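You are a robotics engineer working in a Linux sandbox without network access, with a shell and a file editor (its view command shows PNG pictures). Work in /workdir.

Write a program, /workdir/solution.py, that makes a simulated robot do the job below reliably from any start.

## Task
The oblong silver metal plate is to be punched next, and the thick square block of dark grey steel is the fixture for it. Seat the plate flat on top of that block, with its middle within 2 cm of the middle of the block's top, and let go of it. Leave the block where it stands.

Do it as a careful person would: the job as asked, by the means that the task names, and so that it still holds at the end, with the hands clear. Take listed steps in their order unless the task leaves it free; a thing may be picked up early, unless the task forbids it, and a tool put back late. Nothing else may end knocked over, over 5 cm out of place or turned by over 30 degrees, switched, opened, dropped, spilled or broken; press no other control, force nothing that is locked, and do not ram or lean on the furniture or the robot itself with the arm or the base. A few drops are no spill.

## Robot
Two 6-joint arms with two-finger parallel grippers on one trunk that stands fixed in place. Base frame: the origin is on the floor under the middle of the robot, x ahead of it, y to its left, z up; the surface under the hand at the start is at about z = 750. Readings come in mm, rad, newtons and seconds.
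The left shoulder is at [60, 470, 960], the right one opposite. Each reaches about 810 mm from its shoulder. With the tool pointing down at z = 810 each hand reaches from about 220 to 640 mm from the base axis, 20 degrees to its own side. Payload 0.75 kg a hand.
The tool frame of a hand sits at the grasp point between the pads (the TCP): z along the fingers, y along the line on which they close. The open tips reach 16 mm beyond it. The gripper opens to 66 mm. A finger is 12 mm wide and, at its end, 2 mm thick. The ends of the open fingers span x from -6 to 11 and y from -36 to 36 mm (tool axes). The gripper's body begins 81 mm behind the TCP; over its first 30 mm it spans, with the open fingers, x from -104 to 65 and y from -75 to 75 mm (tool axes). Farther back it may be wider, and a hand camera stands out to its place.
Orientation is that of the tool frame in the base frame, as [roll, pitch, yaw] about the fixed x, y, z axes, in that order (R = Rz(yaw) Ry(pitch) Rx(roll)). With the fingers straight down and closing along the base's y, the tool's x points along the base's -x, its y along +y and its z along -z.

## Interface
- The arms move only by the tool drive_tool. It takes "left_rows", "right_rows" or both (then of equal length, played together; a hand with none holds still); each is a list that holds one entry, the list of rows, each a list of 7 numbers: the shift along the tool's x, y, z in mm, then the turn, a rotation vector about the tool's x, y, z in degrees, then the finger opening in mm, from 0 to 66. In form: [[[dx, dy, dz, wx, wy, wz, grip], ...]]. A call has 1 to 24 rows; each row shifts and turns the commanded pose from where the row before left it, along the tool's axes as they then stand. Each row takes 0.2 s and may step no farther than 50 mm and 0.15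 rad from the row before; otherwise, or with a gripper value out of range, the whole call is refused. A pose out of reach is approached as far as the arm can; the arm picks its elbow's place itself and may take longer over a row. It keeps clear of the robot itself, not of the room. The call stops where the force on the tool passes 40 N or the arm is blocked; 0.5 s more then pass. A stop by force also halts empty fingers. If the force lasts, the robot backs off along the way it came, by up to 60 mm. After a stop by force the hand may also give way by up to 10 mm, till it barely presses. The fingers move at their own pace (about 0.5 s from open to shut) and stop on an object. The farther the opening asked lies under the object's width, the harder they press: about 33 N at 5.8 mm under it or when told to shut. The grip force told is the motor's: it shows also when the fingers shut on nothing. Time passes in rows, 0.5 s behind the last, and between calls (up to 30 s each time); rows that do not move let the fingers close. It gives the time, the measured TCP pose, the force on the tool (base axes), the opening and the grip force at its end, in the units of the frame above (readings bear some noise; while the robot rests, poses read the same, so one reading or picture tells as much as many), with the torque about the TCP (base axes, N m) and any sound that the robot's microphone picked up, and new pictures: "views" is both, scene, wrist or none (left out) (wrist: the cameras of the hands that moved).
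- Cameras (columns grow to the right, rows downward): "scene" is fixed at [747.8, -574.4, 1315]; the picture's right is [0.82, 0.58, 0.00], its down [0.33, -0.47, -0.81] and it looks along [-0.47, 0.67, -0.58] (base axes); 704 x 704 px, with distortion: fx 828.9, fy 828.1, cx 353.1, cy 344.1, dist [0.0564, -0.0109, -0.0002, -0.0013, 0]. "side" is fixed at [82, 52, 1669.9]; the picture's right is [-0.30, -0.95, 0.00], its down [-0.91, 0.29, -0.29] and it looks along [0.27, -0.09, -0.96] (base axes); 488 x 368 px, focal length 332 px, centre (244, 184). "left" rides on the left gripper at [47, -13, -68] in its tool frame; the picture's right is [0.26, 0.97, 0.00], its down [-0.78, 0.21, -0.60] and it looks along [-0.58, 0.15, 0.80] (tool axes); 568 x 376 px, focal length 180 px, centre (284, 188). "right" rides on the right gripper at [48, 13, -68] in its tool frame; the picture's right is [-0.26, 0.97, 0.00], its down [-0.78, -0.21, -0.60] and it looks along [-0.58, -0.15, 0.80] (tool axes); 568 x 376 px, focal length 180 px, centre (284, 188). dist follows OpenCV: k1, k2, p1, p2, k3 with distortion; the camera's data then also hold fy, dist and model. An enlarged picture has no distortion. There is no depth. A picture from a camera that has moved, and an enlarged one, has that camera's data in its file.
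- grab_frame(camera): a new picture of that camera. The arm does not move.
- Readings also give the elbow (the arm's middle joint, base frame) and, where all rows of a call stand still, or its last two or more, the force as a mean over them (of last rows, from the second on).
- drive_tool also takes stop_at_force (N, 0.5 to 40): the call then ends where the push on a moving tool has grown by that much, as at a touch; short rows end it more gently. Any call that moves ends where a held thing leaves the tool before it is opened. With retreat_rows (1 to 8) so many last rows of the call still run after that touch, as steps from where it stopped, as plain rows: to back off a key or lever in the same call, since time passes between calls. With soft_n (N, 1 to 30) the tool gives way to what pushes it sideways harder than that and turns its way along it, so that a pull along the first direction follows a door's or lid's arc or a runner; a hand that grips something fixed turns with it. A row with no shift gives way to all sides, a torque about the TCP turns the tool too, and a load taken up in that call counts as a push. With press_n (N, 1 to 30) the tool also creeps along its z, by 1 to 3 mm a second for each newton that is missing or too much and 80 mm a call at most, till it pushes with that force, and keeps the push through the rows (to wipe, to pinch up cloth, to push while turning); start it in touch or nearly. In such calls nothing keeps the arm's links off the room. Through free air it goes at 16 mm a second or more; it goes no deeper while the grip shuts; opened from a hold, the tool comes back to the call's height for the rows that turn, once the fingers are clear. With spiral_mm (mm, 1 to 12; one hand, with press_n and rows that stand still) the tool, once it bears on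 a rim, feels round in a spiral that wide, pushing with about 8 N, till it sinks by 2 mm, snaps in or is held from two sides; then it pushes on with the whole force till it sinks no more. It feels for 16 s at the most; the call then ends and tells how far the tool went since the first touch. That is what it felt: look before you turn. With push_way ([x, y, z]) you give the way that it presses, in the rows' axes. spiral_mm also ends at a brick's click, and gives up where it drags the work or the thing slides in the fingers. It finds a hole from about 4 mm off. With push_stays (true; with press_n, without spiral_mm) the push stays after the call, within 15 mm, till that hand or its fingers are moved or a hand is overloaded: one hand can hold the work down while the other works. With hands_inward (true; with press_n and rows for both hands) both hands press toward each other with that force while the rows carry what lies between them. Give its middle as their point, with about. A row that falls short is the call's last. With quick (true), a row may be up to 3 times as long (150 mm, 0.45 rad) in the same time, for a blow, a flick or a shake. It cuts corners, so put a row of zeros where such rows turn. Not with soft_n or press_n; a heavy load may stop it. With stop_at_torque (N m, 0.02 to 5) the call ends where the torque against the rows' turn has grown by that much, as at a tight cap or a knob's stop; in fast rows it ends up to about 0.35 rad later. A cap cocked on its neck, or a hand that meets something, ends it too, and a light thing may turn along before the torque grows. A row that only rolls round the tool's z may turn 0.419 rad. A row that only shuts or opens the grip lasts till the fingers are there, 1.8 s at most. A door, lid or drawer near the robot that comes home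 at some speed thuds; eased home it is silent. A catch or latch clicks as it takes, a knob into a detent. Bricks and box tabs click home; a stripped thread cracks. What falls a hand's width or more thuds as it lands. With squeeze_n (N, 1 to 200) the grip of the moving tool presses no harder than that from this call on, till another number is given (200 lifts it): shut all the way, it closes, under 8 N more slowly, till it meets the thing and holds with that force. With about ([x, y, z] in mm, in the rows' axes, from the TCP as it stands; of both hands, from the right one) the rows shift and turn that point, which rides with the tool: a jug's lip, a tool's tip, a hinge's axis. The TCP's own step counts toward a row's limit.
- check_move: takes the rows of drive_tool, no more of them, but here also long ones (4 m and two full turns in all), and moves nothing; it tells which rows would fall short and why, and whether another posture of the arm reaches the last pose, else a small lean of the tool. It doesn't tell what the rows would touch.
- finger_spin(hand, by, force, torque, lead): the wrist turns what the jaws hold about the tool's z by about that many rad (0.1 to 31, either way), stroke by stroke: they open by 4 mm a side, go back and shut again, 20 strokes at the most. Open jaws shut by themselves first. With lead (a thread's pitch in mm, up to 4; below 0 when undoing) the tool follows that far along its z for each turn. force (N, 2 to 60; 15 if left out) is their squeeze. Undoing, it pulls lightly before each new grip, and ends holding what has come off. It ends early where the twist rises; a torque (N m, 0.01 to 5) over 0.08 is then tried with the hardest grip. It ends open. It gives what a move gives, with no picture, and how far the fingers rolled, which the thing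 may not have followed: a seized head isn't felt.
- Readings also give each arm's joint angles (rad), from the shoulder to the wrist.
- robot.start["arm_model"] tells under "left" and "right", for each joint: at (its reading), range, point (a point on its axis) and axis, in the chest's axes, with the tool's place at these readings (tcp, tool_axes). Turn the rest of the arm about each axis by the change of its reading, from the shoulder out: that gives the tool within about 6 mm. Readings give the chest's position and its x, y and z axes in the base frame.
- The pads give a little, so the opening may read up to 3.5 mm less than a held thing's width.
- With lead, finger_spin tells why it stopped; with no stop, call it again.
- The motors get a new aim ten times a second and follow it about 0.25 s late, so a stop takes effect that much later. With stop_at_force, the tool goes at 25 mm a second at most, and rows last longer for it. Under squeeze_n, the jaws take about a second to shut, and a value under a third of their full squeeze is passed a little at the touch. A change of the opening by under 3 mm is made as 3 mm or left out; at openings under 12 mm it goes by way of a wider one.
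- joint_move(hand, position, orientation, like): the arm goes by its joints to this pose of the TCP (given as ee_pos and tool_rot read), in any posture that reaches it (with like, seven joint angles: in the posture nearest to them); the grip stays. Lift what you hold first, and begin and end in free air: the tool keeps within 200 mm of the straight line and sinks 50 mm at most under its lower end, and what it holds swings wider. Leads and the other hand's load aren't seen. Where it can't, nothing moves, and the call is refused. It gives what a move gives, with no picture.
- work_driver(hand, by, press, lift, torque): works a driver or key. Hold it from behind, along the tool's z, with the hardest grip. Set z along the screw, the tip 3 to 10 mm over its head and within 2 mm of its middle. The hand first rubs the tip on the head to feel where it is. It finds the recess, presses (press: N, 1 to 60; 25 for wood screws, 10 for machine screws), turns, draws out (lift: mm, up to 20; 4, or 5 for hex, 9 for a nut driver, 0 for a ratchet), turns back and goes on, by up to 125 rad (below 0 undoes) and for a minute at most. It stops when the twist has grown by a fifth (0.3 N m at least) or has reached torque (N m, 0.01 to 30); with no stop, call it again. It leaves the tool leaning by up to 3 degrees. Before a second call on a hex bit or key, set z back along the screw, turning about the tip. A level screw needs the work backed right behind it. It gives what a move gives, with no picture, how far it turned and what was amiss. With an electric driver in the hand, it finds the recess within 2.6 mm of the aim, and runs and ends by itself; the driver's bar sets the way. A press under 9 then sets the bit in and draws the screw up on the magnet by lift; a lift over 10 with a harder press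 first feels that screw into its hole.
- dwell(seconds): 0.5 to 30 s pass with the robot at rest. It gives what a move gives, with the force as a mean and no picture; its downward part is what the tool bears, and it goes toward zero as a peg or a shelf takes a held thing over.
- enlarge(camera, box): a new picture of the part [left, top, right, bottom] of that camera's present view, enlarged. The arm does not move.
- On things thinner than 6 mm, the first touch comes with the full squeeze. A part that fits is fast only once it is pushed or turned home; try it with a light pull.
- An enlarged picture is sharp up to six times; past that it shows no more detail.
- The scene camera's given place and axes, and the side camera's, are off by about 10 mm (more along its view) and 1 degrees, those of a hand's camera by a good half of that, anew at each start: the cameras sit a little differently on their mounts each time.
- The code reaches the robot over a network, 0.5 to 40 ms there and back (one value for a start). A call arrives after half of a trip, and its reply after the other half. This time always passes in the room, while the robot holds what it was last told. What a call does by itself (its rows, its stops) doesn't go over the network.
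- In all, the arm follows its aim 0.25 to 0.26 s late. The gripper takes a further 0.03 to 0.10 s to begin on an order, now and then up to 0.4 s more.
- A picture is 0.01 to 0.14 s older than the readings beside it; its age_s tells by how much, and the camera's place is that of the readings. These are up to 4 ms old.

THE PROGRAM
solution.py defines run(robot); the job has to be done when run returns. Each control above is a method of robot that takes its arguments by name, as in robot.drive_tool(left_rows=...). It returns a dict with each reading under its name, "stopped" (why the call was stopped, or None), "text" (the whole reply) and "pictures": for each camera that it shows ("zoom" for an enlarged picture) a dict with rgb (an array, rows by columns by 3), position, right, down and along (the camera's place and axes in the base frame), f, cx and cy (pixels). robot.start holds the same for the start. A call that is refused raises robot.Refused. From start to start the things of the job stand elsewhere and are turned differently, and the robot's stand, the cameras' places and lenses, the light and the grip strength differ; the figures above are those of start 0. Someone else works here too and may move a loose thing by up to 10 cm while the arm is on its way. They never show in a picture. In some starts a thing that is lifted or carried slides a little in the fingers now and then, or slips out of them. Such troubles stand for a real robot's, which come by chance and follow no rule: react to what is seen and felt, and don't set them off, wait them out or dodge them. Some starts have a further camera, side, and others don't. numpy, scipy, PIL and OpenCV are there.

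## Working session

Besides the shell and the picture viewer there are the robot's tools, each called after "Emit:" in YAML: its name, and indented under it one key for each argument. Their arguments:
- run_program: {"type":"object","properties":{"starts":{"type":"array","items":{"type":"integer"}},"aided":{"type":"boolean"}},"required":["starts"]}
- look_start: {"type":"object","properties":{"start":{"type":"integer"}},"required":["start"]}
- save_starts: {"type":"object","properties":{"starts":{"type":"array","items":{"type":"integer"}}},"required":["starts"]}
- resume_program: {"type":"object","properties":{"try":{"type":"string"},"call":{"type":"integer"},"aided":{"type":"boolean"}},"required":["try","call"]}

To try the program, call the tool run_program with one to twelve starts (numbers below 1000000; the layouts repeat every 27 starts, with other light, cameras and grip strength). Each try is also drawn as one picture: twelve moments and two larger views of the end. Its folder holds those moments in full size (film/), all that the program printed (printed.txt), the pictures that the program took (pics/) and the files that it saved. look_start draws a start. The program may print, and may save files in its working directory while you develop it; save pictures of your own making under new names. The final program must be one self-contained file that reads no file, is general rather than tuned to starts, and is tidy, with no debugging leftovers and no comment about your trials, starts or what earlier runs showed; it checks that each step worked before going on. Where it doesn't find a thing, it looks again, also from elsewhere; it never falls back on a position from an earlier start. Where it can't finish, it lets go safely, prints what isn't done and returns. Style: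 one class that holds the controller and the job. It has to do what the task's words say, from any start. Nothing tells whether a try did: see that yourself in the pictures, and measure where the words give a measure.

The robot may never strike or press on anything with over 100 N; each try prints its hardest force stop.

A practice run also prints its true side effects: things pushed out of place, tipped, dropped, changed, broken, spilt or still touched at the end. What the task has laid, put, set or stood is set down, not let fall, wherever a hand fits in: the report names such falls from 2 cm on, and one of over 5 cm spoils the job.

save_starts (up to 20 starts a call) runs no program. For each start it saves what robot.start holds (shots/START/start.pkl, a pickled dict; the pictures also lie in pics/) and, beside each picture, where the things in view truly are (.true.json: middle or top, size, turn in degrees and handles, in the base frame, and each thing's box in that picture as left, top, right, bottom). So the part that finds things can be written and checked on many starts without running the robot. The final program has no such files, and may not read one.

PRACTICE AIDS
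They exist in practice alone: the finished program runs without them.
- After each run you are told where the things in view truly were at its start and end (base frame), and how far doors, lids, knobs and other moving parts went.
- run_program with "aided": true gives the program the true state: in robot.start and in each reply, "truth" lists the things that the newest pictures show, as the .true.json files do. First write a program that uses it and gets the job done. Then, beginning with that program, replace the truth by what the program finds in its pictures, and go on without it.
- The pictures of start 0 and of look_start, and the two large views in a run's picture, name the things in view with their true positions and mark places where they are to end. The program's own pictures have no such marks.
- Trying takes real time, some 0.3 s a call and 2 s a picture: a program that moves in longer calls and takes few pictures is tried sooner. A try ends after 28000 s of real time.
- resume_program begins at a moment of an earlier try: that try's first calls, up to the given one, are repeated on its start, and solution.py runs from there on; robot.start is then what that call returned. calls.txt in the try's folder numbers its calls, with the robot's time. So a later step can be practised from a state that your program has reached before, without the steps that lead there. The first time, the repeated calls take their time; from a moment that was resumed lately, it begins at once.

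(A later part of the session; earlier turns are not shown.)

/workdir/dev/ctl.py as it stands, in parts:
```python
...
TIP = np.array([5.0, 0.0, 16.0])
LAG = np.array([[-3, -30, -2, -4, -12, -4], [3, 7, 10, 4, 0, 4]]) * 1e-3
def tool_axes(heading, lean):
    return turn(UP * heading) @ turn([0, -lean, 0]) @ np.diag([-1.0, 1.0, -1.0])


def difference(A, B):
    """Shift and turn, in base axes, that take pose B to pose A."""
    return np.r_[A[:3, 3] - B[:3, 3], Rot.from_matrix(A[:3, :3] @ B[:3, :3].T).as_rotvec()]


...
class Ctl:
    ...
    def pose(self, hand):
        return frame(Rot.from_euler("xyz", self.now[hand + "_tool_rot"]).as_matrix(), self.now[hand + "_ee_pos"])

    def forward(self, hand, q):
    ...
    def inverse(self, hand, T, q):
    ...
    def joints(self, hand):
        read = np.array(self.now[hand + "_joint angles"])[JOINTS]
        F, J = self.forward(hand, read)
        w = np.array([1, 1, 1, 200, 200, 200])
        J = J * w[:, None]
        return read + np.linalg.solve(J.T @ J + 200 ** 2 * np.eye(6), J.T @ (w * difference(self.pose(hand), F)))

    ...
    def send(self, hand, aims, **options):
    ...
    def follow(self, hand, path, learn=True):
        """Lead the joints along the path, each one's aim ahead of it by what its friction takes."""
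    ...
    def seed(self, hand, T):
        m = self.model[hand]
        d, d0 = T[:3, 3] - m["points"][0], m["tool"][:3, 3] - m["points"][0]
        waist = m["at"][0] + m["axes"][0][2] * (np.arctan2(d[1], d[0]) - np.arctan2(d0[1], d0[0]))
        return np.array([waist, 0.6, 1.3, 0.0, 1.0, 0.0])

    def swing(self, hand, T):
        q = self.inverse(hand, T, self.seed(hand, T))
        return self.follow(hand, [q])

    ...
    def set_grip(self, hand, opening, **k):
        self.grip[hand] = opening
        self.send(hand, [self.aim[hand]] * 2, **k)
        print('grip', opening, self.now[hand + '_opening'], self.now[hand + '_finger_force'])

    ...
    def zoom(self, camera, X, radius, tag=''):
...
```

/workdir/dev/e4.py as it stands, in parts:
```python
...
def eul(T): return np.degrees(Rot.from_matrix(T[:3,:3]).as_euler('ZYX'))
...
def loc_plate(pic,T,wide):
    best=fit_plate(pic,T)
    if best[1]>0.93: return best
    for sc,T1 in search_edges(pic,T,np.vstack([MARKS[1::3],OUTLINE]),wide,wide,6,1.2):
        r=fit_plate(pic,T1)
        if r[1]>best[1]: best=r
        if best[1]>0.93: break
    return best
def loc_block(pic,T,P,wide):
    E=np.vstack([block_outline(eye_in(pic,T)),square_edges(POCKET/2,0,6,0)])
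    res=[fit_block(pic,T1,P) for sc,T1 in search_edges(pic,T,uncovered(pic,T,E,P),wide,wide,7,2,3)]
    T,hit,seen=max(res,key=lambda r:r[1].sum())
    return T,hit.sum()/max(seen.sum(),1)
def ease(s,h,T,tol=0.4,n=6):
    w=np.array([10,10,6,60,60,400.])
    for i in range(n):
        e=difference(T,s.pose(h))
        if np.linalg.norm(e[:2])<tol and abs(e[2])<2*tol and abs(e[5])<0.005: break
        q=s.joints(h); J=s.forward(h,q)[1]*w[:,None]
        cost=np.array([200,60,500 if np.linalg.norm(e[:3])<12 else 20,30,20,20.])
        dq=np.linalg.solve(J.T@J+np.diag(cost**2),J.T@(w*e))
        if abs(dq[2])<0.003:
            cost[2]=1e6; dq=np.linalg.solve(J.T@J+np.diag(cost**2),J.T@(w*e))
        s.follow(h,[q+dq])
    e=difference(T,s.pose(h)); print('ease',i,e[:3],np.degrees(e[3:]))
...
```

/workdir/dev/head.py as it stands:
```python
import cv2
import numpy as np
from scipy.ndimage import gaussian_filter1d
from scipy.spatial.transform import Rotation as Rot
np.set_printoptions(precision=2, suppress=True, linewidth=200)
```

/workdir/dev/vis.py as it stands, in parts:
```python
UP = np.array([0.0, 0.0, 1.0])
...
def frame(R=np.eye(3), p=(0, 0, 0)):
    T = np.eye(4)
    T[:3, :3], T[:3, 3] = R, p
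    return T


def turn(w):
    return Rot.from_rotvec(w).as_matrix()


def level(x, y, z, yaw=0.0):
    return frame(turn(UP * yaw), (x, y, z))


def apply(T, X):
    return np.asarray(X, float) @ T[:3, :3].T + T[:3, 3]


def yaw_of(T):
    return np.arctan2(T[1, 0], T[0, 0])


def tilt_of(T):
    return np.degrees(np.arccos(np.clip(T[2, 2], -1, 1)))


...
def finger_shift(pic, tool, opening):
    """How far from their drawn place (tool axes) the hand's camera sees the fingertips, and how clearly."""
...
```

```bash
cd /workdir && cat runs/008_start7/printed.txt
```

```text
  mv [-1 -1  1  0 -1 -1] dq [-681. -431.  421.    0.   -3. -679.] e [  7. -14.   1. -12.   1.  12.] miss [-0.3  1.   2.8] [-0.6 -1.2 -0.2] F [14.3, -1.0, 4.2]
  mv [ 1  1  1  1 -1 -1] dq [ 200.  257.  100.   47. -806. -876.] e [  3.   8.  15.  10. -16.  -9.] miss [1.1 0.4 2. ] [-0.  -0.2 -0.1] F [1.8, 3.0, 4.8]
start 5.8 [0. 0. 0. 0. 0. 0.] [ -2.7  -7.  -14.9 -10.2  16.7   9.2] [ -2.9  -7.8 -15.3 -10.2  16.5   9. ] [381.1  20.4 842. ]
dwell 7.0 [0. 0. 0. 0. 0. 0.] [ -2.7  -7.  -14.9 -10.2  14.7   9.2] [ -2.6  -7.3 -14.4 -10.2  15.7   9.1] [380.8  20.3 841.5]
dwell 8.2 [0. 0. 0. 0. 0. 0.] [ -1.7  -7.  -12.9 -10.2  14.7   9.2] [ -2.5  -7.3 -12.8 -10.3  14.9   9.2] [380.6  20.  840.9]
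dwell 9.4 [0. 0. 0. 0. 0. 0.] [ -1.7  -7.  -12.9 -10.2  14.7   9.2] [ -2.3  -6.9 -12.5 -10.3  15.1   9.2] [380.4  19.9 840.5]
dwell 10.7 [0. 0. 0. 0. 0. 0.] [ -1.7  -6.  -12.9 -10.2  14.7   9.2] [ -2.   -6.2 -12.8 -10.2  14.9   9.3] [380.3  20.1 840.3]
dwell 11.9 [0. 0. 0. 0. 0. 0.] [ -1.7  -6.  -10.9 -10.2  14.7   9.2] [ -1.8  -6.2 -11.7 -10.1  14.1   9.4] [380.1  20.1 839.9]
zero 12.7 [0. 0. 0. 0. 0. 0.] [ -1.7  -6.  -10.9 -10.2  14.7   9.2] [ -2.   -5.6 -11.3 -10.2  13.8   9.3] [380.1  19.9 839.4]
zero 13.4 [0. 0. 0. 0. 0. 0.] [ -1.7  -6.  -10.9 -10.2  14.7   9.2] [ -1.8  -5.3 -11.3 -10.2  14.4   9.4] [380.   19.9 839.2]
zero 14.2 [0. 0. 0. 0. 0. 0.] [ -1.7  -6.  -10.9 -10.2  14.7   9.2] [ -1.7  -5.2 -11.2 -10.2  14.3   9.4] [379.9  19.9 839.1]
+1 14.9 [1. 2. 2. 1. 1. 1.] [ -1.7  -6.   -7.9 -10.2   7.7   9.2] [ -1.3  -5.4  -7.9 -10.1   7.8   9.1] [379.8  20.1 838.6]
+1 15.7 [2. 4. 4. 2. 2. 2.] [  0.3  -6.    1.1 -10.2   0.7   9.2] [ -0.1  -5.2   0.8 -10.2   0.7   9.1] [378.5  19.2 836. ]
+1 16.4 [3. 6. 6. 3. 3. 3.] [ 0.3 -6.   1.1 -6.2  0.7  9.2] [ 0.2 -5.   1.7 -6.4  0.3  9.1] [377.7  19.2 835.6]
+1 17.1 [4. 8. 8. 4. 4. 4.] [ 0.3 -4.   4.1 -8.2  4.7 12.2] [ 0.7 -4.2  4.3 -7.5  5.  12.6] [376.5  17.9 834. ]
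+1 18.0 [ 5. 10. 10.  5.  5.  5.] [ 4.3 -4.   8.1 -1.2  4.7  5.2] [ 3.2 -4.1  8.1 -1.3  4.2  5.5] [374.1  18.1 832.6]
+1 18.7 [ 6. 12. 12.  6.  6.  6.] [ 4.3 -2.  11.1  0.8  6.7  4.2] [ 3.8 -2.2 10.9  0.7  6.3  4.3] [372.8  17.2 830.4]
+1 19.5 [ 7. 14. 14.  7.  7.  7.] [ 4.3 -2.  11.1  0.8  6.7  4.2] [ 4.1 -1.6 11.3  1.1  6.8  4.4] [372.4  17.1 829.9]
+1 20.2 [ 8. 16. 16.  8.  8.  8.] [ 7.3  3.  11.1 -1.2  7.7 11.2] [ 6.4  3.5 11.6 -1.9  8.1 10.5] [371.1  16.7 826.7]
+1 21.0 [ 9. 18. 18.  9.  9.  9.] [ 7.3  3.  15.1  2.8  6.7  9.2] [ 6.6  3.6 15.3  2.8  6.3  9.5] [370.   16.4 825.5]
+1 21.7 [10. 20. 20. 10. 10. 10.] [ 7.3  7.  15.1  2.8  9.7 14.2] [ 7.6  6.4 15.3  2.4 10.  13.5] [368.9  15.7 823.7]
+1 22.5 [11. 22. 22. 11. 11. 11.] [ 9.3  8.  17.1  0.8  9.7 18.2] [ 9.   7.8 16.5  0.3 10.  17.4] [368.3  15.7 822.5]
+1 23.4 [12. 24. 24. 12. 12. 12.] [11.3  8.  23.1  0.8  9.7 18.2] [10.3  9.2 23.2  0.7  9.7 18.3] [366.3  14.1 819.3]
+1 24.2 [13. 26. 26. 13. 13. 13.] [11.3 14.  23.1  3.8 14.7 18.2] [10.3 14.  23.8  4.  15.  18.4] [364.8  12.6 816.1]
+1 24.9 [14. 28. 28. 14. 14. 14.] [12.3 15.  23.1  2.8 13.7 23.2] [12.3 15.4 23.8  2.4 13.8 22.4] [364.   13.1 815.3]
+1 25.7 [15. 30. 30. 15. 15. 15.] [12.3 15.  25.1  5.8 13.7 23.2] [12.4 15.5 25.   5.9 13.8 22.5] [363.5  13.2 814.9]
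+1 26.4 [16. 32. 32. 16. 16. 16.] [12.3 21.  25.1  3.8 14.7 25.2] [13.4 20.4 24.9  4.  14.6 24.6] [362.6  12.6 812.1]
+1 27.1 [17. 34. 34. 17. 17. 17.] [16.3 21.  27.1  2.8 16.7 28.2] [15.8 21.1 26.8  2.6 16.9 27.8] [361.1  12.3 810.9]
+1 27.9 [18. 36. 36. 18. 18. 18.] [16.3 24.  30.1  7.8 18.7 28.2] [16.  24.  30.1  7.4 18.6 27.9] [359.4  11.1 808.1]
+1 28.6 [19. 38. 38. 19. 19. 19.] [18.3 29.  32.1  5.8 21.7 30.2] [17.2 29.  32.   5.6 22.3 30.2] [357.9   9.6 804.4]
+1 29.4 [20. 40. 40. 20. 20. 20.] [19.3 29.  36.1  3.8 20.7 32.2] [18.8 29.2 35.8  4.2 20.8 32.4] [356.7   9.1 803.1]
+1 30.1 [21. 42. 42. 21. 21. 21.] [19.3 29.  36.1  9.8 20.7 32.2] [18.6 29.5 36.2  9.1 20.3 31.8] [356.2   9.2 802.8]
+1 30.9 [22. 44. 44. 22. 22. 22.] [19.3 33.  39.1  9.8 21.7 28.2] [19.1 32.8 39.5  9.8 22.1 28.4] [354.7   7.7 799.9]
+1 31.6 [23. 46. 46. 23. 23. 23.] [19.3 33.  39.1 12.8 25.7 28.2] [19.4 33.4 39.8 13.1 26.6 28.2] [353.7   7.2 799.2]
+1 32.4 [24. 48. 48. 24. 24. 24.] [19.3 35.  41.1 16.8 25.7 28.2] [19.5 34.7 40.6 16.9 25.9 28.2] [353.1   7.3 798.3]
dwell 34.4 [24. 48. 48. 24. 24. 24.] [19.3 36.  43.1 17.8 25.7 28.2] [19.8 35.4 42.5 17.6 25.6 28. ] [352.5   6.8 797.3]
dwell 36.5 [24. 48. 48. 24. 24. 24.] [19.3 36.  43.1 17.8 25.7 28.2] [19.4 36.4 43.1 17.4 25.9 27.9] [352.5   6.3 796.5]
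-1 37.2 [23. 46. 46. 23. 23. 23.] [19.3 36.  43.1 17.8 25.7 28.2] [19.5 36.5 43.4 17.5 25.8 28. ] [352.3   6.2 796.3]
-1 37.9 [22. 44. 44. 22. 22. 22.] [19.3 36.  43.1 14.8 23.7 28.2] [19.7 36.6 43.5 15.  23.8 27.6] [352.7   6.3 796.3]
-1 38.7 [21. 42. 42. 21. 21. 21.] [19.3 36.  43.1 14.8 23.7 28.2] [19.6 36.8 43.3 15.1 23.7 27.9] [352.8   6.4 796.3]
-1 39.4 [20. 40. 40. 20. 20. 20.] [21.3 36.  43.1 10.8 25.7 30.2] [20.2 36.7 43.3 10.4 25.3 29.7] [352.9   5.9 796.2]
-1 40.2 [19. 38. 38. 19. 19. 19.] [21.3 36.  43.1 10.8 25.7 28.2] [20.2 36.7 43.  10.9 25.3 28.4] [352.9   6.1 796.3]
-1 41.0 [18. 36. 36. 18. 18. 18.] [19.3 36.  41.1  7.8 25.7 28.2] [20.1 36.7 41.5  7.5 25.6 27.8] [353.4   6.2 796.7]
-1 41.7 [17. 34. 34. 17. 17. 17.] [18.3 36.  41.1  9.8 21.7 21.2] [17.9 36.7 41.5 10.  21.8 20.9] [354.7   6.3 797. ]
-1 42.4 [16. 32. 32. 16. 16. 16.] [18.3 36.  39.1 10.8 21.7 18.2] [17.2 36.9 40.  10.2 22.8 18. ] [355.2   6.4 797.4]
-1 43.2 [15. 30. 30. 15. 15. 15.] [16.3 36.  34.1 10.8 23.7 16.2] [15.3 36.8 34.2 10.6 23.7 16. ] [357.1   7.5 799.2]
-1 44.0 [14. 28. 28. 14. 14. 14.] [14.3 36.  32.1  2.8 20.7 21.2] [14.7 36.4 31.8  3.2 20.  21.1] [358.9   8.1 800.3]
-1 44.8 [13. 26. 26. 13. 13. 13.] [14.3 36.  27.1  5.8 23.7 14.2] [13.9 36.2 26.8  6.5 23.2 14.6] [359.6   9.1 801.9]
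-1 45.5 [12. 24. 24. 12. 12. 12.] [12.3 36.  22.1  7.8 25.7 14.2] [12.9 36.  21.8  7.3 26.1 13.9] [360.6  10.  803.5]
-1 46.3 [11. 22. 22. 11. 11. 11.] [12.3 36.  20.1  2.8 20.7 14.2] [13.3 36.7 20.5  2.8 20.7 13.9] [361.6  10.8 803.8]
-1 47.1 [10. 20. 20. 10. 10. 10.] [12.3 36.  20.1  2.8  9.7 18.2] [12.4 36.2 19.9  2.3  9.9 17.5] [363.5  12.4 805.1]
-1 47.9 [ 9. 18. 18.  9.  9.  9.] [11.3 36.  17.1  3.8 18.7 11.2] [10.7 36.1 17.   3.7 19.  10.9] [363.8  11.4 805.5]
-1 48.6 [ 8. 16. 16.  8.  8.  8.] [11.3 36.  17.1  3.8 13.7  9.2] [10.2 35.6 16.6  3.7 13.6  8.7] [364.8  12.2 806.3]
-1 49.4 [ 7. 14. 14.  7.  7.  7.] [ 7.3 35.  17.1  3.8 13.7  5.2] [ 7.4 34.8 16.9  4.5 13.9  5. ] [365.9  11.4 806.6]
-1 50.1 [ 6. 12. 12.  6.  6.  6.] [ 7.3 35.  17.1  3.8 13.7  2.2] [ 6.9 34.5 16.6  4.2 13.6  2.1] [366.3  11.4 806.9]
-1 50.9 [ 5. 10. 10.  5.  5.  5.] [ 7.3 35.  15.1 -8.2 11.7 16.2] [ 7.1 35.1 15.  -8.1 11.4 16.3] [367.9  11.3 807.1]
-1 51.6 [4. 8. 8. 4. 4. 4.] [ 7.3 35.  13.1 -8.2  4.7 16.2] [ 6.7 34.4 12.8 -8.   4.4 16.1] [369.3  12.9 808.8]
-1 52.4 [3. 6. 6. 3. 3. 3.] [ 7.3 35.  13.1 -8.2  2.7 14.2] [ 6.4 33.9 12.8 -8.3  2.7 14.2] [369.7  13.1 809.3]
-1 53.1 [2. 4. 4. 2. 2. 2.] [ 5.3 33.   8.1 -8.2  4.7 12.2] [ 5.4 32.7  8.2 -7.9  4.7 12.1] [370.8  14.  811.3]
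-1 53.8 [1. 2. 2. 1. 1. 1.] [ 4.3 31.   6.1 -8.2  6.7  7.2] [ 3.3 30.7  6.5 -7.8  6.7  7.7] [372.1  13.7 812.9]
-1 54.6 [-0.  0.  0.  0.  0.  0.] [ 4.3 31.   3.1 -8.2  2.7  7.2] [ 3.2 30.1  2.8 -7.6  3.3  7.7] [373.3  15.4 814.8]
-1 55.3 [-1. -2. -2. -1. -1. -1.] [ 0.3 29.   1.1 -6.2  4.7  4.2] [ 0.6 29.8  1.3 -6.4  4.5  3.6] [374.6  15.  815.2]
-1 56.1 [-2. -4. -4. -2. -2. -2.] [ 0.3 28.  -2.9 -8.2  2.7  2.2] [ 0.4 28.2 -2.5 -7.9  2.8  1.8] [375.8  16.2 817.6]
-1 56.8 [-3. -6. -6. -3. -3. -3.] [-1.7 28.  -3.9 -6.2  4.7  0.2] [-1.4 27.6 -4.4 -6.4  4.7 -0.6] [376.8  16.2 818.5]
-1 57.6 [-4. -8. -8. -4. -4. -4.] [-2.7 26.  -5.9 -6.2  4.7 -4.8] [-3.4 25.7 -6.2 -6.2  5.  -5. ] [378.2  16.2 820.2]
-1 58.3 [ -5. -10. -10.  -5.  -5.  -5.] [-2.7 22.  -5.9 -6.2  4.7 -6.8] [-4.2 22.2 -6.8 -6.5  3.9 -7.1] [379.2  16.7 822.4]
-1 59.2 [ -6. -12. -12.  -6.  -6.  -6.] [ -4.7  22.  -12.9  -8.2   2.7  -6.8] [ -4.9  21.6 -12.7  -7.7   3.   -6.8] [380.7  18.1 825. ]
-1 59.9 [ -7. -14. -14.  -7.  -7.  -7.] [ -6.7  19.  -12.9  -8.2  -0.3  -7.8] [ -6.5  18.  -12.8  -8.   -0.1  -7.9] [382.1  18.4 827.4]
-1 60.7 [ -8. -16. -16.  -8.  -8.  -8.] [ -6.7  15.  -12.9  -8.2  -0.3  -9.8] [ -6.8  16.1 -13.3  -7.7  -0.8 -10. ] [382.7  19.  828.6]
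-1 61.5 [ -9. -18. -18.  -9.  -9.  -9.] [ -6.7  15.  -16.9  -8.2  -0.3 -11.8] [ -7.1  15.1 -17.4  -7.8  -0.3 -11.5] [383.6  20.  830.7]
-1 62.3 [-10. -20. -20. -10. -10. -10.] [ -6.7  12.  -17.9 -15.2  -0.3  -4.8] [ -7.6  12.4 -18.2 -15.   -0.2  -4.8] [384.9  19.8 832.5]
-1 63.0 [-11. -22. -22. -11. -11. -11.] [ -9.7  10.  -17.9 -11.2  -0.3 -11.8] [-10.9  10.6 -18.5 -11.7  -1.1 -12.4] [386.5  19.3 833.6]
-1 63.8 [-12. -24. -24. -12. -12. -12.] [ -9.7  10.  -19.9 -18.2  -5.3  -9.8] [-10.5   9.2 -20.1 -18.7  -5.5 -10.2] [387.7  20.  835.5]
dwell 65.8 [-12. -24. -24. -12. -12. -12.] [ -9.7   7.  -21.9 -20.2  -7.3  -9.8] [-10.6   6.5 -21.7 -20.4  -7.   -9.9] [388.5  20.8 837.8]
dwell 67.8 [-12. -24. -24. -12. -12. -12.] [ -9.7   5.  -21.9 -20.2  -7.3  -9.8] [-10.7   4.9 -22.  -20.3  -7.2  -9.9] [388.8  21.1 838.8]
+1 68.6 [-11. -22. -22. -11. -11. -11.] [ -9.7   5.  -21.9 -20.2  -9.3  -9.8] [-10.8   4.5 -22.  -20.2  -9.4  -9.9] [389.1  21.4 839.3]
+1 69.3 [-10. -20. -20. -10. -10. -10.] [ -9.7   5.  -23.9 -20.2  -4.3  -9.8] [-10.8   4.8 -23.1 -20.4  -3.7  -9.9] [388.6  20.7 839. ]
+1 70.1 [ -9. -18. -18.  -9.  -9.  -9.] [ -9.7   3.  -23.9 -20.2  -5.3  -9.8] [-10.5   4.1 -23.2 -20.2  -5.8  -9.8] [388.8  21.3 839.5]
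+1 70.8 [ -8. -16. -16.  -8.  -8.  -8.] [ -9.7   3.  -23.9 -10.2  -4.3 -11.8] [-10.5   3.6 -22.8 -10.3  -3.9 -11.7] [387.5  21.6 839.6]
+1 71.6 [ -7. -14. -14.  -7.  -7.  -7.] [ -8.7   3.  -21.9 -15.2  -4.3  -6.8] [ -9.2   2.9 -21.8 -15.   -4.4  -6.7] [387.3  21.7 839.7]
+1 72.3 [ -6. -12. -12.  -6.  -6.  -6.] [ -8.7   3.  -21.9 -15.2  -4.3  -6.8] [ -9.    2.9 -21.6 -15.2  -3.6  -7. ] [387.1  21.6 839.6]
+1 73.1 [ -5. -10. -10.  -5.  -5.  -5.] [ -8.7   3.  -14.9 -15.2  -5.3  -6.8] [ -8.2   3.2 -15.5 -15.   -5.6  -6.4] [385.8  20.7 837.4]
+1 74.0 [-4. -8. -8. -4. -4. -4.] [ -8.7   3.  -14.9  -4.2  -2.3  -7.8] [ -7.9   3.1 -14.6  -4.9  -2.2  -8.5] [384.1  20.6 836.9]
+1 74.8 [-3. -6. -6. -3. -3. -3.] [ -6.7   3.  -12.9  -8.2   0.7  -4.8] [ -7.    2.7 -13.8  -8.2   0.2  -5.3] [383.8  20.2 836.6]
+1 75.5 [-2. -4. -4. -2. -2. -2.] [ -4.7   3.  -12.9 -10.2   0.7   2.2] [ -4.7   2.6 -12.8 -10.4   1.    1.4] [382.5  20.3 836.3]
+1 76.3 [-1. -2. -2. -1. -1. -1.] [ -4.7   3.  -10.9 -10.2   2.7   2.2] [ -4.3   3.  -10.7  -9.6   2.4   2.1] [381.6  19.7 835.1]
+1 77.0 [-0.  0.  0.  0.  0.  0.] [-2.7  3.  -7.9 -8.2  0.7  2.2] [-3.1  2.6 -7.8 -8.1  1.   2.1] [380.6  19.7 834.6]
+1 77.8 [1. 2. 2. 1. 1. 1.] [-1.7  3.  -2.9 -8.2 -2.3  4.2] [-2.   2.9 -2.4 -8.2 -2.1  3.6] [379.4  18.9 832.7]
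+1 78.5 [2. 4. 4. 2. 2. 2.] [  0.3   3.   -0.9 -10.2   2.7  11.2] [ 0.5  3.1 -1.8 -9.7  2.  11.5] [377.8  19.1 832. ]
+1 79.3 [3. 6. 6. 3. 3. 3.] [  2.3   3.    1.1 -11.2   0.7  12.2] [  2.3   2.8   1.2 -10.7   0.9  12.2] [376.6  18.8 831.3]
+1 80.0 [4. 8. 8. 4. 4. 4.] [ 2.3  3.   1.1 -6.2  6.7 12.2] [ 2.3  2.8  1.6 -5.7  7.4 12.5] [375.3  18.1 830.7]
+1 80.8 [ 5. 10. 10.  5.  5.  5.] [ 2.3  3.   6.1 -6.2  4.7 12.2] [ 2.4  2.9  6.2 -5.7  4.9 12.5] [374.7  17.3 829.2]
+1 81.5 [ 6. 12. 12.  6.  6.  6.] [ 2.3  3.   6.1 -3.2  7.7 12.2] [ 2.3  3.2  6.2 -3.2  7.4 12.4] [374.2  17.  828.8]
+1 82.3 [ 7. 14. 14.  7.  7.  7.] [ 4.3  3.  11.1 -3.2  6.7 12.2] [ 3.4  3.2 10.5 -2.5  6.1 12.6] [373.1  16.5 827.4]
+1 83.0 [ 8. 16. 16.  8.  8.  8.] [ 4.3  3.  15.1  0.8  2.7 12.2] [ 3.4  3.4 14.7  0.5  2.7 12.7] [372.4  16.1 826.2]
+1 83.8 [ 9. 18. 18.  9.  9.  9.] [ 4.3  7.  15.1  0.8  7.7 11.2] [ 4.3  6.7 14.7  0.4  7.3 11.3] [371.1  15.2 823.9]
+1 84.5 [10. 20. 20. 10. 10. 10.] [ 5.3  7.  17.1  2.8  7.7 11.2] [ 4.8  7.1 17.2  3.   8.  11.4] [370.1  14.7 822.8]
+1 85.3 [11. 22. 22. 11. 11. 11.] [ 7.3 10.  17.1  0.8  9.7 16.2] [ 7.3 10.  17.4  0.6  9.9 16.4] [368.6  14.6 820.9]
+1 86.0 [12. 24. 24. 12. 12. 12.] [11.3 10.  20.1 -1.2  9.7 19.2] [10.1 10.1 20.2 -1.2  9.1 19.9] [367.   14.6 819.9]
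+1 86.7 [13. 26. 26. 13. 13. 13.] [12.3 12.  22.1 -1.2  9.7 23.2] [11.8 11.8 21.6 -1.5 10.  22.8] [365.9  14.5 818.5]
+1 87.5 [14. 28. 28. 14. 14. 14.] [12.3 17.  22.1  2.8 18.7 23.2] [11.9 16.8 22.2  3.  18.8 22.5] [363.9  12.6 814.8]
+1 88.2 [15. 30. 30. 15. 15. 15.] [12.3 17.  23.1  2.8 18.7 23.2] [12.  16.9 23.1  3.  18.4 22.5] [363.7  12.4 814.4]
+1 89.0 [16. 32. 32. 16. 16. 16.] [14.3 17.  29.1  2.8 13.7 23.2] [13.8 17.  28.5  3.3 12.8 23.2] [362.4  12.4 812.9]
+1 89.7 [17. 34. 34. 17. 17. 17.] [14.3 21.  29.1  7.8 21.7 23.2] [14.1 20.6 29.2  8.2 21.9 23.3] [360.3  10.7 810.1]
+1 90.5 [18. 36. 36. 18. 18. 18.] [14.3 22.  30.1  7.8 21.7 23.2] [14.1 21.5 30.2  8.2 22.  23.3] [360.   10.3 809.3]
dwell 92.5 [18. 36. 36. 18. 18. 18.] [14.3 22.  32.1  7.8 20.7 23.2] [15.  22.  32.5  8.1 21.1 22.8] [359.2  10.  808.3]
dwell 94.5 [18. 36. 36. 18. 18. 18.] [14.3 22.  34.1  9.8 20.7 23.2] [14.6 22.5 33.4  9.2 20.8 22.2] [359.3   9.9 807.7]
```

```bash
cd /workdir && python - <<'E'
s=open('dev/e4.py').read()
head=s[:s.index('def ease')]
open('dev/e6.py','w').write(head+'''
LAG[:]=np.array([[-2,-28,-4,-4,-7,-4],[2,7,7,4,2,4]])*1e-3
def creep(s,h,T,point,tol,n=12,gain=0.6,cap=2.0,down=True):
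    """T: wanted tool pose; point: tool-frame point that counts"""
    w=np.array([1,1,1,25,25,60.])
    for i in range(n+1):
        A=s.pose(h); e=difference(T@level(*point),A@level(*point))
        way=-A[:3,0]*[1,1,0]; way/=np.linalg.norm(way); side=np.cross(UP,way)
        if down: e[2]=min(e[2],0)
        loc=np.array([e[:3]@way,e[:3]@side,e[2]])
        print('   cr',i,loc,np.degrees(e[3:]),'lag',((s.aim[h]-s.joints(h))*1e3).round(),s.now[h+'_ft_force'])
        if (abs(loc)<tol).all() and abs(e[5])<0.009 or i==n: break
        J=s.forward(h,s.joints(h))[1]; J[:3]+=np.cross(J[3:].T,A[:3,:3]@point).T
        J=J*w[:,None]; e=gain*e; e[:3]=np.array([way,side,UP]).T@np.clip(gain*loc,-cap,cap)
        cost=np.array([30,30,30,8,8,8.])
        dq=np.linalg.solve(J.T@J+np.diag(cost**2),J.T@(w*e))
        if dq[1]<0 and down:
            cost[1]=1e5; dq=np.linalg.solve(J.T@J+np.diag(cost**2),J.T@(w*e))
        s.send(h,[s.aim[h]+dq])
def lift(s,h,mm):
    q=s.joints(h); J=s.forward(h,q)[1]; a=s.aim[h].copy(); a[1]=q[1]+mm/J[2,1]+LAG[0,1]
    s.send(h,[a]); print('lift',s.pose(h)[:3,3]-s.forward(h,q)[0][:3,3])
def run(robot):
    s=Ctl(robot)
    try: job(s)
    finally: pickle.dump(s.log,open('log.pkl','wb'))
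def job(s):
    tp=s.truth['oblong blank backup plate']; tb=s.truth['steel punching block']
    P=level(*tp['centre'][:2],755,np.radians(tp['yaw'])); Bk=level(*tb['centre'][:2],770,np.radians(tb['yaw']))
    h='right' if P[1,3]<100 else 'left'; o='left' if h=='right' else 'right'; sg=1 if o=='left' else -1
    shift,sc=finger_shift(s.pictures[h],s.pose(h),66); print('shift',shift,sc)
    tip=TIP+shift
    if abs(s.pose(o)[1,3])<470: s.swing(o,frame(tool_axes(0,0),(390,470*sg,1000)))
    S=s.model[h]['points'][1]
    def line(T,step=8): s.line(h,T,step=step,learn=False)
    def head(T):
        r=np.arctan2(*(T[:2,3]-S[:2])[::-1]); a=yaw_of(T)
        return a+np.round((r-a)/(np.pi/2))*np.pi/2
    def at(T,hd,lean,z,back=0,x=0,y=0):
        R=tool_axes(hd-yaw_of(T),lean)
        return T@frame(R,np.array([x,y,z])-R@(tip+[0,0,back]))
    def plate(P,wide,tag):
        pic=s.zoom(h,P[:3,3],28+wide,tag); P,q=loc_plate(pic,P,wide); print(tag,round(q,2),P[:3,3],eul(P)); return P
    def both(P,B,tag,wide=8):
        pic=s.zoom(h,B[:3,3],50+wide,tag); P,q=loc_plate(pic,P,wide); B,r=loc_block(pic,B,P,wide)
        D=np.linalg.inv(B)@P; print(tag,round(q,2),round(r,2),'B',B[:3,3],eul(B),'rel',D[:3,3],eul(D)); s.tp(); return P,B
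    lean=np.radians(36 if h=='right' else 20)
    hb=head(Bk); hp=head(P)
    T=at(P,hp,lean,0,110); s.follow(h,[s.inverse(h,T,s.seed(h,T))],False)
    P=plate(P,25,'p110')
    s.grip[h]=56
    for z,b in((0,45),(10,0)):
        line(at(P,hp,lean,z,b,0,4))
        P=plate(P,10,f'p{z}')
    creep(s,h,at(P,hp,lean,0,0,0,4),tip,[1.5,1.5,1.5],gain=.7,cap=3)
    creep(s,h,at(P,hp,lean,-6,0,0,4),tip,[1.5,1.5,.5],n=4,gain=.7,cap=3)
    s.set_grip(h,0)
    P=plate(P,10,'shut'); s.tp()
    H=np.linalg.inv(s.pose(h))@P
    print('tip in plate',apply(np.linalg.inv(H),tip))
    lift(s,h,50)
    Bk=Bk@level(0,0,0,yaw_of(P)+hb-hp-yaw_of(Bk))
    pitch=frame(turn([np.radians(6),0,0]))
    edge=level(0,20.85,4)
    def goal(y,z): return Bk@level(0,-21+y,z)@pitch@edge@np.linalg.inv(H)
    line(goal(12,35),30)
    for y,z in((8,12),(5,3),(3,-3),(-2,-3)):
        P,Bk=both(s.pose(h)@H,Bk,f'c{y}',20 if z==12 else 8)
        H=np.linalg.inv(s.pose(h))@P
        pt=apply(H@np.linalg.inv(edge),[0,0,0])
        print('far edge',apply(np.linalg.inv(Bk)@s.pose(h),pt)+[0,21,0])
        if z>9: line(goal(y,z))
        else: creep(s,h,goal(y,z),pt,[1.5,.5,1] if y>4 else [1,.6,.7],n=14 if y>4 else 6)
    P,Bk=both(s.pose(h)@H,Bk,'low')
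    s.set_grip(h,50)
    P,Bk=both(P,Bk,'open')
    lift(s,h,20)
    for k in range(3):
        line(at(Bk,hb,lean,10,40))
        P,Bk=both(P,Bk,f'after{k}')
        D=np.linalg.inv(Bk)@P
        if tilt_of(D)<1.5 and D[2,3]<2.3: break
        s.set_grip(h,0)
        way=np.array([D[0,2],D[1,2]]); way/=np.linalg.norm(way); print('way',way)
        c=D[:2,3]
        line(at(Bk,hb,lean,14,0,*c))
        creep(s,h,at(Bk,hb,lean,D[2,3]+2,0,*c),tip,[1.5,1.5,1])
        creep(s,h,at(Bk,hb,lean,D[2,3]-3,0,*c),tip,[1,1,.5],n=4)
        P,Bk=both(P,Bk,f'press{k}')
        T=s.pose(h).copy(); T[:3,3]+=Bk[:3,:3]@[*(2*way-c),-0.5]
        creep(s,h,T,tip,[.5,.5,1],n=8)
        P,Bk=both(P,Bk,f'drag{k}')
        lift(s,h,20)
        s.set_grip(h,60)
    lift(s,h,100)
    s.swing(h,frame(tool_axes(0,0),(390,-470*sg,1000)))
    s.zoom('scene',Bk[:3,3],70,'sa')
''')
E
cat dev/head.py dev/vis.py dev/ctl.py dev/e6.py > solution.py
```

```text
(no output)
```

Emit:
run_program:
  starts: [7]
  aided: true

```text
start 7: the program crashed; ended at 111 s after 124 calls; force stops 0; side effects: none; picture: runs/009_start7/film.png
truly, at the start (base frame, mm): oblong blank backup plate middle [583.0, -48.0, 753.0], turned 143.0 degrees; punching block seat top [339.0, 137.0, 767.0], turned 41.0 degrees; steel punching block middle [339.0, 137.0, 760.0], turned -49.0 degrees; touchscreen wallet side button middle [481.0, -107.0, 757.0], slid to -0.0 (shut 0.0, open 0.0); black touchscreen wallet middle [516.0, -137.0, 756.0], turned -169.0 degrees; red display wedge middle [444.0, 15.0, 759.0], turned 180.0 degrees; orange opening pick middle [527.0, -104.0, 751.0], turned 176.0 degrees; laminated guide board middle [507.0, 330.0, 752.0], turned 180.0 degrees; round power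 plug middle [509.0, -235.0, 755.0], turned 90.0 degrees; clear usb dongle middle [558.0, -77.0, 755.0], turned 68.0 degrees; cased miner reset button middle [606.0, 50.0, 778.0], slid to -0.0 (shut 0.0, open 1.0); handwritten note card middle [595.0, -129.0, 751.0], turned -176.0 degrees; cased miner page button middle [623.0, 55.0, 778.0], slid to -0.0 (shut 0.0, open 1.0); cased miner middle [640.0, 88.0, 772.0], turned -165.0 degrees; cased miner fan middle [661.0, 94.0, 784.0], turned to 0.0 degrees (shut 0.0, open 360.0); grey node computer middle [637.0, 342.0, 772.0], turned 178.0 degrees
truly, at the end (base frame, mm): oblong blank backup plate middle [342.0, 140.0, 770.0], turned 131.0 degrees; punching block seat top [342.0, 139.0, 767.0], turned 41.0 degrees; steel punching block middle [342.0, 139.0, 760.0], turned -49.0 degrees; red display wedge middle [444.0, 15.0, 759.0], turned 180.0 degrees; laminated guide board middle [507.0, 330.0, 752.0], turned 180.0 degrees; centre punch tip middle [473.0, 595.0, 758.0], slid to -0.0 (shut 0.0, open 12.0); cased miner reset button middle [606.0, 50.0, 778.0], slid to -0.0 (shut 0.0, open 1.0); cased miner page button middle [623.0, 55.0, 778.0], slid to -0.0 (shut 0.0, open 1.0); automatic centre punch middle [533.0, 595.0, 758.0], turned 180.0 degrees; touchscreen wallet side button middle [481.0, -107.0, 757.0], slid to -0.0 (shut 0.0, open 0.0); cased miner middle [640.0, 88.0, 772.0], turned -165.0 degrees; cased miner fan middle [661.0, 94.0, 784.0], turned to 0.0 degrees (shut 0.0, open 360.0); orange opening pick middle [527.0, -104.0, 751.0], turned 176.0 degrees; clear usb dongle middle [558.0, -77.0, 755.0], turned 68.0 degrees; black touchscreen wallet middle [516.0, -137.0, 756.0], turned -169.0 degrees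; grey node computer middle [637.0, 342.0, 772.0], turned 178.0 degrees
truly, parts that move: touchscreen wallet side button slides from 0 (shut) to 0 (open) mm: -0 at the start, -0 to -0 on the way, -0 at the end; cased miner reset button slides from 0 (shut) to 1 (open) mm: -0 at the start, -0 to -0 on the way, -0 at the end; cased miner page button slides from 0 (shut) to 1 (open) mm: -0 at the start, -0 to -0 on the way, -0 at the end; cased miner fan turns from 0 (shut) to 360 (open) degrees: 0 at the start, 0 to 0 on the way, 0 at the end; centre punch tip slides from 0 (shut) to 12 (open) mm: -0 at the start, -0 to -0 on the way, -0 at the end; wallet on key slides from 0 (shut) to 1 (open) mm: -0 at the start, -0 to -0 on the way, -0 at the end; wallet ok key slides from 0 (shut) to 1 (open) mm: -0 at the start, -0 to -0 on the way, -0 at the end; wallet down key slides from 0 (shut) to 1 (open) mm: -0 at the start, -0 to -0 on the way, -0 at the end
] [132.57   2.53  -1.72] rel [0.12 0.44 2.48] [-0.18 -0.28  0.28]
TRUE plate [342.0, 139.0, 770.0] 131.0 0 [767.0, 772.0] block [342.0, 139.0, 760.0] -49.0
   cr 0 [ 2.88 -0.95 -0.37] [0. 0. 0.] lag [ 2.  9.  2. 16. -4. -6.] [-1.5, -5.0, 5.7]
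   cr 1 [ 2.78 -0.84 -0.28] [ 0.09  0.17 -0.14] lag [ -0.  11.   1.  14. -10.  -1.] [-6.6, -20.9, 9.0]
   cr 2 [ 2.32 -1.47 -0.58] [-0.09  0.16 -0.25] lag [ -2.  14.  -0.  10. -13.   5.] [-5.8, -17.1, 8.5]
   cr 3 [ 0.91 -2.04 -0.67] [-0.75  0.01  0.09] lag [-4. 14. -3. 15. -8. -8.] [-5.1, -11.9, 8.1]
   cr 4 [ 0.64 -1.98 -0.58] [-0.82  0.1   0.03] lag [ -6.  15.  -4.  14.  -6. -12.] [-6.6, -18.3, 8.9]
   cr 5 [ 0.48 -1.95 -0.58] [-0.73  0.18 -0.21] lag [ -7.  16.  -5.  14.  -3. -11.] [-10.2, -25.4, 8.7]
   cr 6 [-0.14 -1.42 -0.39] [-0.84  0.24 -0.13] lag [ -7.  17.  -6.  14.   1. -12.] [-8.5, -19.0, 8.8]
   cr 7 [-1.03 -0.76 -0.69] [-0.66  0.25  0.09] lag [ -7.  13.   1.  15.  -3. -14.] [-9.5, -26.3, 7.9]
   cr 8 [-1.1  -0.61 -0.48] [-0.4   0.1  -0.46] lag [-5. 12.  5.  6. -0.  2.] [-11.0, -26.6, 7.9]
drag2 1.0 0.86 B [339.52 144.91 765.57] [132.33   2.08  -1.22] rel [0.14 0.49 2.31] [ 0.09  0.17 -0.19]
TRUE plate [342.0, 140.0, 770.0] 131.0 0 [767.0, 772.0] block [342.0, 139.0, 760.0] -49.0
lift [ 3.71  0.26 11.35]
grip 60 60.0 0.1
lift [ 4.9  13.36 91.48]
Traceback (most recent call last):
  File "solution.py", line 575, in run
    try: job(s)
         ~~~^^^
  File "solution.py", line 646, in job
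    s.swing(h,frame(tool_axes(0,0),(390,-470*sg,1000)))
    ~~~~~~~^^^^^^^^^^^^^^^^^^^^^^^^^^^^^^^^^^^^^^^^^^^^
  File "solution.py", line 481, in swing
    return self.follow(hand, [q])
           ~~~~~~~~~~~^^^^^^^^^^^
  File "solution.py", line 461, in follow
    if not self.send(hand, aims + [aims[-1]]):
           ~~~~~~~~~^^^^^^^^^^^^^^^^^^^^^^^^^
  File "solution.py", line 441, in send
    self.now = self.robot.drive_tool(**{hand + "_rows": [rows[i:i + 24]]}, **options)
               ~~~~~~~~~~~~~~~~~~~~~^^^^^^^^^^^^^^^^^^^^^^^^^^^^^^^^^^^^^^^^^^^^^^^^^
Refused: row 2 steps farther than a row can; nothing moved
```

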